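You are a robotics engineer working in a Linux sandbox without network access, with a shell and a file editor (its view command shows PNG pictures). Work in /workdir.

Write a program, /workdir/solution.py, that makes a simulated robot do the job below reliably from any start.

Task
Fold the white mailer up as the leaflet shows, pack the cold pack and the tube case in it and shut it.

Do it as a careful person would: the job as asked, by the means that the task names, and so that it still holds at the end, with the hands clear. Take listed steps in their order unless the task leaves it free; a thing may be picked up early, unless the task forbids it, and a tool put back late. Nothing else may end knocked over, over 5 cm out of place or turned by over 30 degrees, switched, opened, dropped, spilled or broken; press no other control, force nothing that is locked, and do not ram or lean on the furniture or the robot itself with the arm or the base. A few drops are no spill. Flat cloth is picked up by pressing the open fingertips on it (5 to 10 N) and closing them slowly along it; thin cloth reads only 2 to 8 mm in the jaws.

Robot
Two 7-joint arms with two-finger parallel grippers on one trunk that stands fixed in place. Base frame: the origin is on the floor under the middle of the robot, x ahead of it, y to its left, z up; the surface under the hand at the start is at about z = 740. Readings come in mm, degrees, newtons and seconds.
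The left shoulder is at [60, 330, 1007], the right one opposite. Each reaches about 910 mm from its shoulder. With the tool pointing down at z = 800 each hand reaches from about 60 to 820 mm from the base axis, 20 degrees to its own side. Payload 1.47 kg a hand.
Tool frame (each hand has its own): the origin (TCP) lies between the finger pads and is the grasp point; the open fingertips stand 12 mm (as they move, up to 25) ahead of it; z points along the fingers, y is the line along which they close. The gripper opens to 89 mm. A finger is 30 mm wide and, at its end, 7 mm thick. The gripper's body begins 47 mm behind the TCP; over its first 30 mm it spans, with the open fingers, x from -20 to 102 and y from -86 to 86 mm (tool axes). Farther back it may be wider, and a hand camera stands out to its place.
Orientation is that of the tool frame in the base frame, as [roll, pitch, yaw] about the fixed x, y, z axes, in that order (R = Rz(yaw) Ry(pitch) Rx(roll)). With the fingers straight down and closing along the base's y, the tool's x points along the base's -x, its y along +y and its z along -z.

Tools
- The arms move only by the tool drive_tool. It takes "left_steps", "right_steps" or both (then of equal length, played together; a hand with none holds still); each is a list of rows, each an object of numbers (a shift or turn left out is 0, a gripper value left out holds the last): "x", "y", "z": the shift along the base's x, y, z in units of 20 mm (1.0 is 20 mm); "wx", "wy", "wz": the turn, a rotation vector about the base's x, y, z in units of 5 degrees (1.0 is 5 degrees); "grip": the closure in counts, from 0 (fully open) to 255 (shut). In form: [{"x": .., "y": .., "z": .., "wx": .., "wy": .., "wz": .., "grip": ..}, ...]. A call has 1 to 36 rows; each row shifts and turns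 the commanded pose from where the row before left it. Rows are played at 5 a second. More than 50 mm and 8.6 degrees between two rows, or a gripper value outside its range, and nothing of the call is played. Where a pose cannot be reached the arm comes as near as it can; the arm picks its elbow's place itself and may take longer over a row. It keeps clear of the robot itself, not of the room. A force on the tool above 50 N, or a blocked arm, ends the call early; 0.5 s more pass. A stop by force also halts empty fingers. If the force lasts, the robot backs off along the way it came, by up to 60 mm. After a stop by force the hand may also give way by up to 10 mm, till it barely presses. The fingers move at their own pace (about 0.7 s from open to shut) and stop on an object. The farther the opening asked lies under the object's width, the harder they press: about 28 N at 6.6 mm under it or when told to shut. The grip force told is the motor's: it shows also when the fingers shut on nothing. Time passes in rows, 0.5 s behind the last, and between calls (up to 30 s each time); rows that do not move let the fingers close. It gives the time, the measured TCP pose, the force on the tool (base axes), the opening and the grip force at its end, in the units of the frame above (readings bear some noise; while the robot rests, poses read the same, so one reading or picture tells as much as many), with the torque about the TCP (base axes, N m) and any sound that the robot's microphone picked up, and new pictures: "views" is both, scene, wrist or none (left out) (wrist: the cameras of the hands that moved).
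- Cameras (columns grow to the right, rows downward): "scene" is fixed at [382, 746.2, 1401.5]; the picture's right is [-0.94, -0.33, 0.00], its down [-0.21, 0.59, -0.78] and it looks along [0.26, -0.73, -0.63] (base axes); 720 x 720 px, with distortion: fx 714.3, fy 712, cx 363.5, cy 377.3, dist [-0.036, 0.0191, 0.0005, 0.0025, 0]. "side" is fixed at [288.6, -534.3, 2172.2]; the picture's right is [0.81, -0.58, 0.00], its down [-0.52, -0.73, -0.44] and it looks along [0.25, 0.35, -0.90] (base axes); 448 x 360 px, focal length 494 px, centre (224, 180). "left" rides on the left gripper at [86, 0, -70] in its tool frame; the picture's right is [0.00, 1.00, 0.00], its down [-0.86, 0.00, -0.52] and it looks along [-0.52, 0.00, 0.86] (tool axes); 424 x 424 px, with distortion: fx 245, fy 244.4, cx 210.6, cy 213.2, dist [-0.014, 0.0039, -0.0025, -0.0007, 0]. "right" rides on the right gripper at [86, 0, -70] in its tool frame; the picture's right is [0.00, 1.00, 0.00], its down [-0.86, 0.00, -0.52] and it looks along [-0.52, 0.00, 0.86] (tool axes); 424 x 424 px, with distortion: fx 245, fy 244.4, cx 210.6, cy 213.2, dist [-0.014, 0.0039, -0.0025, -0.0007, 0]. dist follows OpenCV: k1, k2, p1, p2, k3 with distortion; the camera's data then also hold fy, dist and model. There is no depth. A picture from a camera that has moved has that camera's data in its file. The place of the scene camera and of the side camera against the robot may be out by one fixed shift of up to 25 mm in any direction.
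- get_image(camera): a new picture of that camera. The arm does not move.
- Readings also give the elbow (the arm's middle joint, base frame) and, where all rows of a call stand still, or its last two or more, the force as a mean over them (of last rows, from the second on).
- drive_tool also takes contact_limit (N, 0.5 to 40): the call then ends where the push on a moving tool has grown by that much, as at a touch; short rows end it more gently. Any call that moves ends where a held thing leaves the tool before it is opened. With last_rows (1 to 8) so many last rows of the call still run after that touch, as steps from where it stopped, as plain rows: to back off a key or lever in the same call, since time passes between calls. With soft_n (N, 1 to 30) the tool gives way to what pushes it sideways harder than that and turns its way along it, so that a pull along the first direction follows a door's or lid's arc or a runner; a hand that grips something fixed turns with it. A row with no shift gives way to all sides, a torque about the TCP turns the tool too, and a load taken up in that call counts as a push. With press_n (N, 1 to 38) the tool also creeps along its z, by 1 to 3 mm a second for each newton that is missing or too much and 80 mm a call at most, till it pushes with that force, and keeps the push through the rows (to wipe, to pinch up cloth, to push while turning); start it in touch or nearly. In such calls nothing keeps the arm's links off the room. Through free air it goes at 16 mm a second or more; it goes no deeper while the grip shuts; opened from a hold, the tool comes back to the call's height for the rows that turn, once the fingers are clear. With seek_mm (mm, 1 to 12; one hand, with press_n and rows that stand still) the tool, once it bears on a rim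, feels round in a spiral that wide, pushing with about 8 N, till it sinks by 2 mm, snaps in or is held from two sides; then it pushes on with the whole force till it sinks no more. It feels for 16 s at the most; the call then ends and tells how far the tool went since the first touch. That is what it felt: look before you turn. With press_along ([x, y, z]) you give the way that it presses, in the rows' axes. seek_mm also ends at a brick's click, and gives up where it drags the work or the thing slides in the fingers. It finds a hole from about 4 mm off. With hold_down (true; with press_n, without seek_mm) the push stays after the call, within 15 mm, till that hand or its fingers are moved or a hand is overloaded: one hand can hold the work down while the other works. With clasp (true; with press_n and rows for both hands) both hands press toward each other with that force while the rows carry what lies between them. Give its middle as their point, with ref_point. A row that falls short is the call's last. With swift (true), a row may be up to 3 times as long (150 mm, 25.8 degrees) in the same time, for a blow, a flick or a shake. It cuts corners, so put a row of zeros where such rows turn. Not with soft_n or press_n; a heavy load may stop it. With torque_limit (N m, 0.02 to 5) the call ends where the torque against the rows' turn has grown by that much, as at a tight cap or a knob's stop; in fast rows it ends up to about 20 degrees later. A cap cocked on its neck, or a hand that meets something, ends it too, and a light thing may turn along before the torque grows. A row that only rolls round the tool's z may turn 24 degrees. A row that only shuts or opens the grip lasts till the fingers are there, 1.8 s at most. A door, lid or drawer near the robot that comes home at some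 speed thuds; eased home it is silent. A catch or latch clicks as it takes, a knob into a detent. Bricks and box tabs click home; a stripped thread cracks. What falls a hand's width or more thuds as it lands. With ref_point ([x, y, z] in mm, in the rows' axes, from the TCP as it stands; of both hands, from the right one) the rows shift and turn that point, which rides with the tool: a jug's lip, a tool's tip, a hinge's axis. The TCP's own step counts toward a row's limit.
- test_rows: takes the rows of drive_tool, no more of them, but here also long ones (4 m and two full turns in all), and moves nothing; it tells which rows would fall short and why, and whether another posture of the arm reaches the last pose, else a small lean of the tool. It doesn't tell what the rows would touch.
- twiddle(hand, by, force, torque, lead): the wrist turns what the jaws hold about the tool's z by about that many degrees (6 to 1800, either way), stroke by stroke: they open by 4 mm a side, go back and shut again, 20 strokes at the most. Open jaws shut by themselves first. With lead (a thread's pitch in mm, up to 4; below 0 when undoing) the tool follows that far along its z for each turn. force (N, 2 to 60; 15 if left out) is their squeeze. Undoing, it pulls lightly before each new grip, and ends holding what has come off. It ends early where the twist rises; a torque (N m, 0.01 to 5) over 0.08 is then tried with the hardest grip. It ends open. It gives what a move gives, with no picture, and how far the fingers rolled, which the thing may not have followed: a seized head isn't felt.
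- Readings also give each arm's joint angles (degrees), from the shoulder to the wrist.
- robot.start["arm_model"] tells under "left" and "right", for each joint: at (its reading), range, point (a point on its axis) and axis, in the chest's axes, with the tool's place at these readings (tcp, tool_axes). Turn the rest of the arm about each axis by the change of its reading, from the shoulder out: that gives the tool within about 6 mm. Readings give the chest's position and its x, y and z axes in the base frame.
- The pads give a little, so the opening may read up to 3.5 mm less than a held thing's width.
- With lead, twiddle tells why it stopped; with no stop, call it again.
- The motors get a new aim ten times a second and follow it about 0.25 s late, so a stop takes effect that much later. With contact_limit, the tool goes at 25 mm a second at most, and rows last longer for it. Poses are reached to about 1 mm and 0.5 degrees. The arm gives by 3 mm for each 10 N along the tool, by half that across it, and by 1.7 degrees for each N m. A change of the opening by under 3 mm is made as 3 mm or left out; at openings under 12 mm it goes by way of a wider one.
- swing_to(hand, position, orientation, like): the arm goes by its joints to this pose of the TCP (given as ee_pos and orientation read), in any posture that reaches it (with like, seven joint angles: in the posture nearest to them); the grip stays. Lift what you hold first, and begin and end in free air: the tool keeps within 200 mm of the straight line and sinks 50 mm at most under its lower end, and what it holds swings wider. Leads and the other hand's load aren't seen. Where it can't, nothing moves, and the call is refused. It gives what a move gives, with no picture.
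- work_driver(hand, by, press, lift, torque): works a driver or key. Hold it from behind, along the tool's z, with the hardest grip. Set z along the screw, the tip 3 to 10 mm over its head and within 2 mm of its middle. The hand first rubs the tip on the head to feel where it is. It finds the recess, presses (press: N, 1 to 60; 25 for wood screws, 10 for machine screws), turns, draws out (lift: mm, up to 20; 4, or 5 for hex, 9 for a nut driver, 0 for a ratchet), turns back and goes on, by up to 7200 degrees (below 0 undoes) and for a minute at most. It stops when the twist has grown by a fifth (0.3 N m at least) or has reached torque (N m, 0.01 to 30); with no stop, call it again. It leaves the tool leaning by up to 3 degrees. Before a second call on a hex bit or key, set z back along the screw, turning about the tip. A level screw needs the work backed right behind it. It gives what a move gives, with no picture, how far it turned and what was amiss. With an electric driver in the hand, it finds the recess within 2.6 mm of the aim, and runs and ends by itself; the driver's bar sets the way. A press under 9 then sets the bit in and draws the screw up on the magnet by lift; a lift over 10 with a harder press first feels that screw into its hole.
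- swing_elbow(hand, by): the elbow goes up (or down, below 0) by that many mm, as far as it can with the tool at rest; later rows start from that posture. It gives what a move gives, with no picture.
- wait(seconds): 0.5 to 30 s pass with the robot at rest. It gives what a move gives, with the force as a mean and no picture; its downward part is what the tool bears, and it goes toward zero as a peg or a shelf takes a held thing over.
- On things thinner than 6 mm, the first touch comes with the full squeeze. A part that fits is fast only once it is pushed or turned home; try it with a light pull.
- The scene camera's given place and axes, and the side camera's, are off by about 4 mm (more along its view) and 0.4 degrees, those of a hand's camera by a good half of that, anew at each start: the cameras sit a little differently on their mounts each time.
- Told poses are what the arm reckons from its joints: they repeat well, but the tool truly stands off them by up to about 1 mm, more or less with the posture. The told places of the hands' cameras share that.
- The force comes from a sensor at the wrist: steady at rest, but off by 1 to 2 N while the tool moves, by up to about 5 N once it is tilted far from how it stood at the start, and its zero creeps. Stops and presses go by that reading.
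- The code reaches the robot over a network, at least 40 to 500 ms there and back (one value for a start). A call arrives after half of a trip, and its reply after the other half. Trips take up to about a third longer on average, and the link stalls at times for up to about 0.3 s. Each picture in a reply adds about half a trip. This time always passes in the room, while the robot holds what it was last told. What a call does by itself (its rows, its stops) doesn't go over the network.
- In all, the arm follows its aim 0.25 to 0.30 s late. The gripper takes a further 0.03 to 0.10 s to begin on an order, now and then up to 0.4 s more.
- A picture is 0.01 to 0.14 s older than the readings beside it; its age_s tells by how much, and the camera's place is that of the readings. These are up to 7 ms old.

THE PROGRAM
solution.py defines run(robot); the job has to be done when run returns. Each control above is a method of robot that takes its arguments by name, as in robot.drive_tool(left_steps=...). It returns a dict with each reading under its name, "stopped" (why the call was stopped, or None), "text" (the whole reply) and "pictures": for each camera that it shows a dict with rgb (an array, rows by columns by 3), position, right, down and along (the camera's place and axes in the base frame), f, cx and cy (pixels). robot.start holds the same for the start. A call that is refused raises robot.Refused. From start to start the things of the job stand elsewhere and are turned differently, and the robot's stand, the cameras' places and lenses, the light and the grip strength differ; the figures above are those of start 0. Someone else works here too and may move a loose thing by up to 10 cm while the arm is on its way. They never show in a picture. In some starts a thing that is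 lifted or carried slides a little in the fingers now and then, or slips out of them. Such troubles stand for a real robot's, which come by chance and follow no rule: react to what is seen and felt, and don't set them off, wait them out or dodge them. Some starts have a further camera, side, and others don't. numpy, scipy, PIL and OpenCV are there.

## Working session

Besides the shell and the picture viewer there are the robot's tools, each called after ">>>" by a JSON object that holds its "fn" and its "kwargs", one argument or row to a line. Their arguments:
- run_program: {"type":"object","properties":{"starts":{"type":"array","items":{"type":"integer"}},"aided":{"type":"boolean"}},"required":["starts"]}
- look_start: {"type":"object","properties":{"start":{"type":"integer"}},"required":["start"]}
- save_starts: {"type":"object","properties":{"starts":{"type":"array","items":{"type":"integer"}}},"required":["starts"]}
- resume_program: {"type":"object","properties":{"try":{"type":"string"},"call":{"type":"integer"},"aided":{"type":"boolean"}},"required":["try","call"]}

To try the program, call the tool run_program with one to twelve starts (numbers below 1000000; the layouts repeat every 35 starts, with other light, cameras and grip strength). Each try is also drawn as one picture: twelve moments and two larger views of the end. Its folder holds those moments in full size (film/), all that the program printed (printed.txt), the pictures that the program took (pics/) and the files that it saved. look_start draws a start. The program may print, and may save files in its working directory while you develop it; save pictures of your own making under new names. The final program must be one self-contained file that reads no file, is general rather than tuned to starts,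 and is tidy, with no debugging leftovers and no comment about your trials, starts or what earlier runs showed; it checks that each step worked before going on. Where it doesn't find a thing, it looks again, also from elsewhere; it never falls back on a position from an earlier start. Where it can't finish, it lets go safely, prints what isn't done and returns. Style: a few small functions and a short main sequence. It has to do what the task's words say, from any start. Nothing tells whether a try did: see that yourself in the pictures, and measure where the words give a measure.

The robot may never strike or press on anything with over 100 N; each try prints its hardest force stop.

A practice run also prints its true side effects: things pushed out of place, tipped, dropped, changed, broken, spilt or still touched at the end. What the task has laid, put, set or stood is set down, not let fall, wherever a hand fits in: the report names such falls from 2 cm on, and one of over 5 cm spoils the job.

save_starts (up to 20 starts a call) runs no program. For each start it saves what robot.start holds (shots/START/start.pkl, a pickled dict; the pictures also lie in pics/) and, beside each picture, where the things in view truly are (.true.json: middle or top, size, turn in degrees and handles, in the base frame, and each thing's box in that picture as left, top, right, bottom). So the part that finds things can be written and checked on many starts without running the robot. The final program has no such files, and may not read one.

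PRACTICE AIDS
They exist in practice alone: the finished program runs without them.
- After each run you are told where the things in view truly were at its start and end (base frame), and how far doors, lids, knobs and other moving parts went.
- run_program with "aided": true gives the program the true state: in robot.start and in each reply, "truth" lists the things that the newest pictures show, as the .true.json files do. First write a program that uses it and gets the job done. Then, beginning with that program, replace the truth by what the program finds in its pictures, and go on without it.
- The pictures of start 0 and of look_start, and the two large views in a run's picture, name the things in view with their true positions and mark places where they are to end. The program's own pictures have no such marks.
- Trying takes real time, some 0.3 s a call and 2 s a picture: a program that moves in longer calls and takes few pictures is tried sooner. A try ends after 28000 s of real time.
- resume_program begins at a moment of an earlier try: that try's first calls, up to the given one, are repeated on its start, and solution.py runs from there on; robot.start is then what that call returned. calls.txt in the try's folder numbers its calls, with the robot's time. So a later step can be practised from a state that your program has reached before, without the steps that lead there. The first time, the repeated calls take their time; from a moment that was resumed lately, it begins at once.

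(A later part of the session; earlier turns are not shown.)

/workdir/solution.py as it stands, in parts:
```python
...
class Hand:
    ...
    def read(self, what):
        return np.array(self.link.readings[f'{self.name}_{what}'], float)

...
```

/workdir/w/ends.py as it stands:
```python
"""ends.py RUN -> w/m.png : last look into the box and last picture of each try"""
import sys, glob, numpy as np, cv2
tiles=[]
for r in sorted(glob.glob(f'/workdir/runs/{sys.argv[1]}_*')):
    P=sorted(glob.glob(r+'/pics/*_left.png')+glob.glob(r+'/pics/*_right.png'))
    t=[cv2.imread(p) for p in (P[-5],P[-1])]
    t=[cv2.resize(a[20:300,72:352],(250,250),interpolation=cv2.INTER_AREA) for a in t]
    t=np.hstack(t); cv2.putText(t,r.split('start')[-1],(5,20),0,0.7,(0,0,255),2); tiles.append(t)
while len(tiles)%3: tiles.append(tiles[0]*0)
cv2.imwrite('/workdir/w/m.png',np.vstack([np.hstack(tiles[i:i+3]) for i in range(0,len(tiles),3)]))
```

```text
truly, parts that move: white mailer right inner wall turns from 90 (shut) to 0 (open) degrees: 0 at the start, 0 to 110.5 on the way, 99 at the end; white mailer right wall top turns from 90 (shut) to 0 (open) degrees: 0 at the start, 0 to 99.1 on the way, 80.2 at the end; white mailer right outer wall turns from 90 (shut) to 0 (open) degrees: -0 at the start, -0.3 to 90.4 on the way, 89.6 at the end; white mailer right back ear turns from 90 (shut) to 0 (open) degrees: 0 at the start, -27.9 to 170 on the way, 89.5 at the end; white mailer right front ear turns from 90 (shut) to 0 (open) degrees: -0 at the start, -5.9 to 160.8 on the way, 89.5 at the end; white mailer right lid wing turns from 90 (shut) to 0 (open) degrees: 0 at the start, -9 to 172 on the way, 89.1 at the end; white mailer back wall turns from 90 (shut) to 0 (open) degrees: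 -0 at the start, -0.1 to 146.8 on the way, 91.2 at the end; white mailer front wall turns from 90 (shut) to 0 (open) degrees: 0 at the start, 0 to 137.7 on the way, 89.2 at the end
The mailer is folded, packed and shut.

start 171: the program ran to its end; ended at 773 s after 398 calls; force stops 0; side effects: none; picture: runs/093_start171/film.png
truly, at the start (base frame, mm): white mailer middle [491.0, -47.0, 741.0], turned -65.0 degrees; cold pack middle [507.0, 357.0, 748.0], turned 13.0 degrees; white mailer inside top [495.0, -45.0, 743.0], turned -65.0 degrees; tube case middle [513.0, -368.0, 751.0], turned -113.0 degrees; white mailer left wall top middle [422.0, 97.0, 741.0], turned to 0.0 degrees (shut 90.0, open 0.0); white mailer left inner wall middle [408.0, 128.0, 741.0], turned to 0.0 degrees (shut 90.0, open 0.0); white mailer left outer wall middle [437.0, 66.0, 741.0], turned to -0.0 degrees (shut 90.0, open 0.0); white mailer left back ear middle [518.0, 92.0, 741.0], turned to 0.0 degrees (shut 90.0, open 0.0); white mailer left front ear middle [366.0, 19.0, 741.0], turned to -0.0 degrees (shut 90.0, open 0.0); white mailer left lid wing middle [599.0, 121.0, 741.0], turned to 0.0 degrees (shut 90.0, open 0.0); white mailer back wall middle [568.0, -10.0, 741.0], turned to -0.0 degrees (shut 90.0, open 0.0); white mailer right front ear middle [464.0, -186.0, 741.0], turned to -0.0 degrees (shut 90.0, open 0.0); white mailer front wall middle [414.0, -84.0, 741.0], turned to 0.0 degrees (shut 90.0, open 0.0); white mailer right wall top middle [560.0, -192.0, 741.0], turned to 0.0 degrees (shut 90.0, open 0.0); white mailer lid middle [644.0, 26.0, 741.0], turned to -0.0 degrees (shut 90.0, open 0.0); white mailer right outer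 wall middle [545.0, -160.0, 741.0], turned to -0.0 degrees (shut 90.0, open 0.0)
truly, at the end (base frame, mm): white mailer middle [464.0, 5.0, 741.0], turned 91.0 degrees; cold pack middle [467.0, 10.0, 751.0], turned 90.0 degrees; white mailer inside top [460.0, 5.0, 743.0], turned 91.0 degrees; tube case middle [466.0, 5.0, 771.0], turned -89.0 degrees; white mailer left wall top middle [465.0, -86.0, 805.0], turned to 80.4 degrees (shut 90.0, open 0.0); white mailer right wall top middle [462.0, 95.0, 805.0], turned to 80.3 degrees (shut 90.0, open 0.0); white mailer left lid wing middle [464.0, -78.0, 779.0], turned to 89.1 degrees (shut 90.0, open 0.0); white mailer left back ear middle [435.0, -86.0, 771.0], turned to 89.5 degrees (shut 90.0, open 0.0); white mailer right lid wing middle [461.0, 84.0, 779.0], turned to 96.1 degrees (shut 90.0, open 0.0); white mailer right back ear middle [433.0, 94.0, 771.0], turned to 89.5 degrees (shut 90.0, open 0.0); white mailer left outer wall middle [465.0, -89.0, 773.0], turned to 89.6 degrees (shut 90.0, open 0.0); white mailer right outer wall middle [462.0, 98.0, 773.0], turned to 89.6 degrees (shut 90.0, open 0.0); white mailer left inner wall middle [465.0, -82.0, 775.0], turned to 98.8 degrees (shut 90.0, open 0.0); white mailer right inner wall middle [462.0, 91.0, 775.0], turned to 98.9 degrees (shut 90.0, open 0.0); white mailer lid middle [463.0, 5.0, 802.0], turned to 91.3 degrees (shut 90.0, open 0.0); white mailer right front ear middle [493.0, 95.0, 772.0], turned to 89.5 degrees (shut 90.0, open 0.0)
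truly, parts that move: white mailer left wall top turns from 90 (shut) to 0 (open) degrees: 0 at the start, 0 to 99.2 on the way, 80.4 at the end; white mailer left inner wall turns from 90 (shut) to 0 (open) degrees: 0 at the start, 0 to 110.7 on the way, 98.8 at the end; white mailer left outer wall turns from 90 (shut) to 0 (open) degrees: -0 at the start, -0.4 to 90.4 on the way, 89.6 at the end; white mailer left back ear turns from 90 (shut) to 0 (open) degrees: 0 at the start, -27.9 to 170.8 on the way, 89.5 at the end; white mailer left front ear turns from 90 (shut) to 0 (open) degrees: -0 at the start, -6.7 to 159.7 on the way, 89.5 at the end; white mailer left lid wing turns from 90 (shut) to 0 (open) degrees: 0 at the start, -9.3 to 172 on the way, 89.1 at the end; white mailer back wall turns from 90 (shut) to 0 (open) degrees: -0 at the start, -0.1 to 146.7 on the way, 91.2 at the end; white mailer right front ear turns from 90 (shut) to 0 (open) degrees: -0 at the start, -6.7 to 160.2 on the way, 89.5 at the end
pack: stopped in row 12 (left hand): the held thing left the tool; the commanded pose is now the measured one
pack: the cold pack is not under the hand
The mailer is folded, packed and shut.
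```

```bash
cd /workdir && cmp solution.py w/sol_v12.py && echo same && python3 w/ends.py 093; ls; wc -l solution.py
```

```text
same
pics
runs
shots
solution.py
start0
w
1389 solution.py
```

View /workdir/w/m.png

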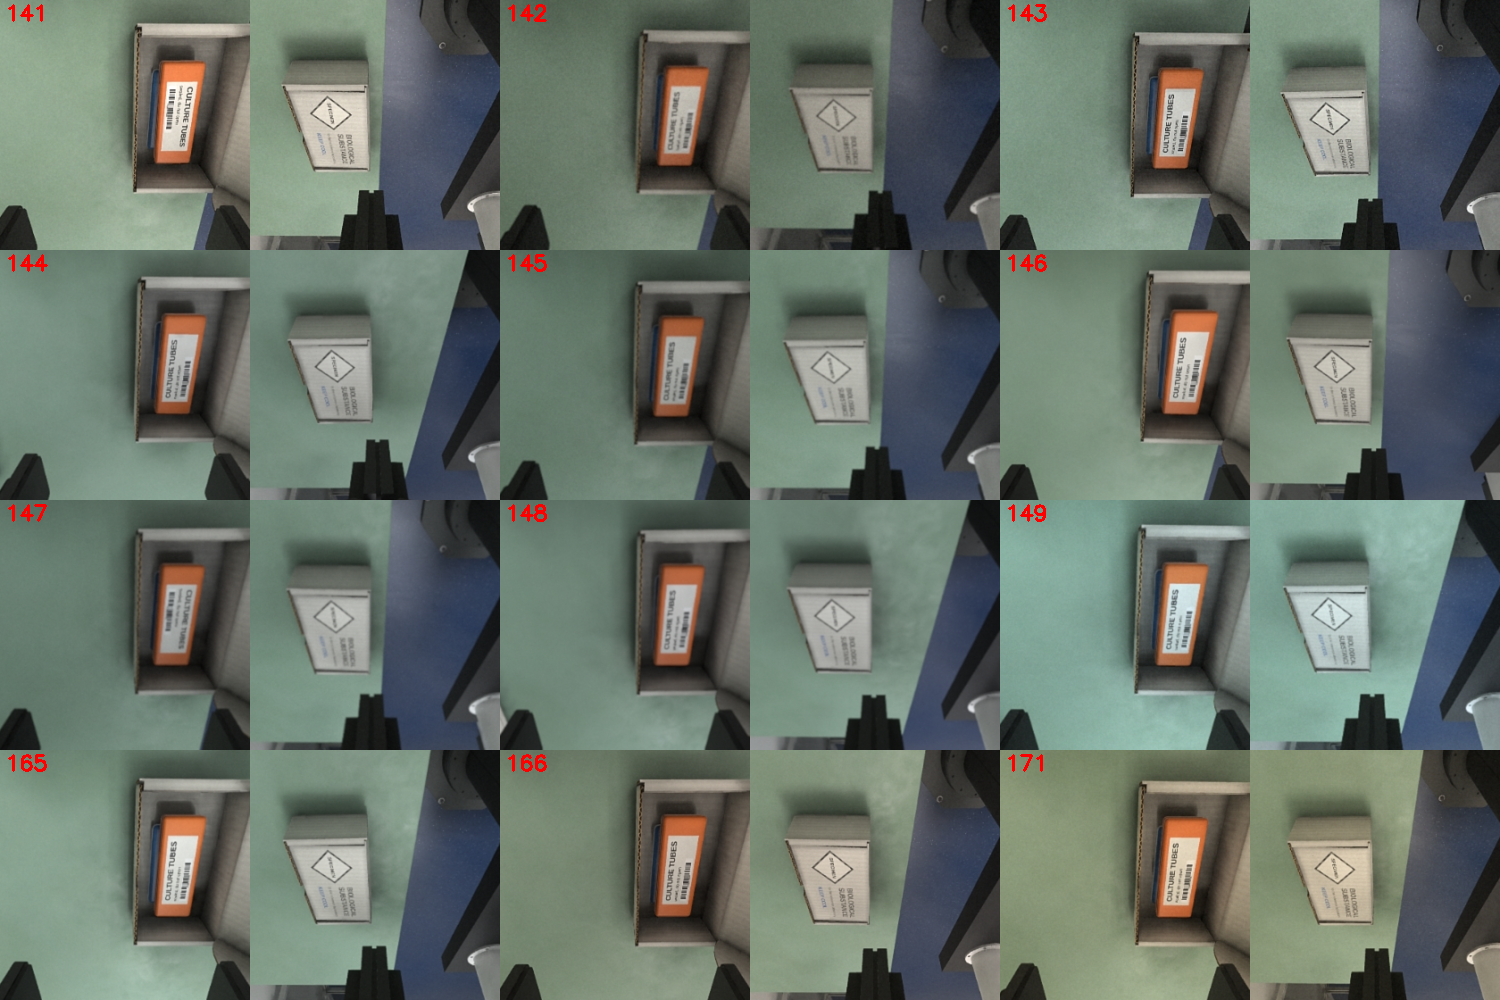

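```bash
cd /workdir && ls runs | tail -20; cat w/ends.py
```

```text
090_start139
090_start140
091_start131
091_start136
092_start109
092_start131
092_start136
092_start4
093_start141
093_start142
093_start143
093_start144
093_start145
093_start146
093_start147
093_start148
093_start149
093_start165
093_start166
093_start171
"""ends.py RUN -> w/m.png : last look into the box and last picture of each try"""
import sys, glob, numpy as np, cv2
tiles=[]
for r in sorted(glob.glob(f'/workdir/runs/{sys.argv[1]}_*')):
    P=sorted(glob.glob(r+'/pics/*_left.png')+glob.glob(r+'/pics/*_right.png'))
    t=[cv2.imread(p) for p in (P[-5],P[-1])]
    t=[cv2.resize(a[20:300,72:352],(250,250),interpolation=cv2.INTER_AREA) for a in t]
    t=np.hstack(t); cv2.putText(t,r.split('start')[-1],(5,20),0,0.7,(0,0,255),2); tiles.append(t)
while len(tiles)%3: tiles.append(tiles[0]*0)
cv2.imwrite('/workdir/w/m.png',np.vstack([np.hstack(tiles[i:i+3]) for i in range(0,len(tiles),3)]))
```

```bash
cd /workdir && ls runs/093_start165; for d in runs/093_*; do echo "== $d"; cat $d/printed.txt | head -20; done
```

```text
calls.txt
film
film.png
pics
printed.txt
solution.py
== runs/093_start141
The mailer is folded, packed and shut.
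== runs/093_start142
The mailer is folded, packed and shut.
== runs/093_start143
set_aside: the cold pack is not under the hand
The mailer is folded, packed and shut.
== runs/093_start144
pack: the cold pack has slipped out
pack: the tube case is not under the hand
The mailer is folded, packed and shut.
== runs/093_start145
The mailer is folded, packed and shut.
== runs/093_start146
The mailer is folded, packed and shut.
== runs/093_start147
set_aside: the tube case is not under the hand
The mailer is folded, packed and shut.
== runs/093_start148
The mailer is folded, packed and shut.
== runs/093_start149
The mailer is folded, packed and shut.
== runs/093_start165
raise_side_wall: stopped in row 4 (right hand): the force on the tool passed its limit at 50 N (the readings are from after the stop); the commanded pose is now the measured one
pack: stopped in row 2 (right hand): the held thing left the tool; the commanded pose is now the measured one
The mailer is folded, packed and shut.
== runs/093_start166
The mailer is folded, packed and shut.
== runs/093_start171
pack: stopped in row 12 (left hand): the held thing left the tool; the commanded pose is now the measured one
pack: the cold pack is not under the hand
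The mailer is folded, packed and shut.
```

```bash
cd /workdir && grep -n -i -E "open\(|pickle|imread|imwrite|truth|np\.load|start [0-9]+|debug|TODO" solution.py; python3 -c "import ast;ast.parse(open('solution.py').read());print('parses')"; sed -n 1,30p solution.py; tail -50 solution.py
```

```text
parses
"""Folds the flat mailer, packs the cold pack and the tube case in it and shuts the lid.

Mailer axes: u along the long walls, v from the front wall to the lid, z up from the table.
A side is 1 for the left hand and -1 for the right; once the lid faces the robot, u * side is that hand's end.
Lengths are in mm, angles in degrees, forces in N.
"""
import contextlib
import copy
import re
from typing import NamedTuple

import cv2
import numpy as np
from scipy.ndimage import distance_transform_edt, map_coordinates
from scipy.spatial.transform import Rotation

TABLE = 740.0
BEAM = 162.0  # the front of the robot's own cross-beam, whose top is level with the table
CARD = 3.0
TABS = 2
TIP = 24.0
FULL_GAP = 88.8
SIDES = {1: 'left', -1: 'right'}
ITEMS = {'cold pack': (104, 55, 17), 'tube case': (125, 48, 22)}
ROUNDING = (3, 2.8, 4.5)
HINGE = np.array((54, 64.3))  # v and z of the lid's crease
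X, Y, Z = np.eye(3)


class Trouble(Exception):
    forget_hold(job)
    job.wait(0.5)
    for hand in job.hands.values():
        with contextlib.suppress(Trouble):
            if any(hand.grips(across) for size in ITEMS.values() for across in size[1:]):
                hand.shift(Z * (TABLE - hand.aim.tip[2]), step=5, contact_limit=6)
            hand.set_gap(min(hand.read('grip_width') + 10, FULL_GAP))
            hand.shift(-hand.aim.R[:, 2] * 70, step=15)
            hand.resync()
            hand.shift(Z * max(0, TABLE + 260 - hand.aim.tip[2]))


def attempt(job, step, *args):
    """Does a step and tells whether it worked; after trouble it lets go, finds the mailer again and starts over."""
    job.bent_from.clear()
    for again in range(6):
        try:
            if again:
                find_mailer(job)
            step(job, *args)
            return True
        except Trouble as trouble:
            print(f'{step.__name__}: {trouble}')
            let_go(job)
    return False


def steps(job):
    s, pictures = job.lid_side, job.pictures
    return [
        (set_aside, 'cold pack', 1, pictures), (set_aside, 'tube case', -1, pictures),
        (raise_back_wall,), (raise_front_wall,), (turn_to_bench,),
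        (fold_ears, -s), (fold_ears, s),
        (raise_side_wall, s), (roll_side_wall, s), (raise_side_wall, -s), (roll_side_wall, -s),
        (fold_flap, -s), (fold_wing, -s), (fold_wing, s, True),
        (pack, 'cold pack', 1, CARD), (pack, 'tube case', -1, CARD + ITEMS['cold pack'][2]),
        (shut_lid,),
    ]


def run(robot):
    job = Job(robot)
    if not attempt(job, survey):
        print('Nothing is done: the mailer was not found.')
        return
    to_do = steps(job)
    while to_do and attempt(job, *to_do[0]):
        del to_do[0]
    undone = ', '.join(step.__name__.replace('_', ' ') for step, *_ in to_do)
    print(f'Not done: {undone}.' if undone else 'The mailer is folded, packed and shut.')
```

```bash
cd /workdir && cmp solution.py runs/093_start165/solution.py && echo "final = last tested"
```

```text
final = last tested
```

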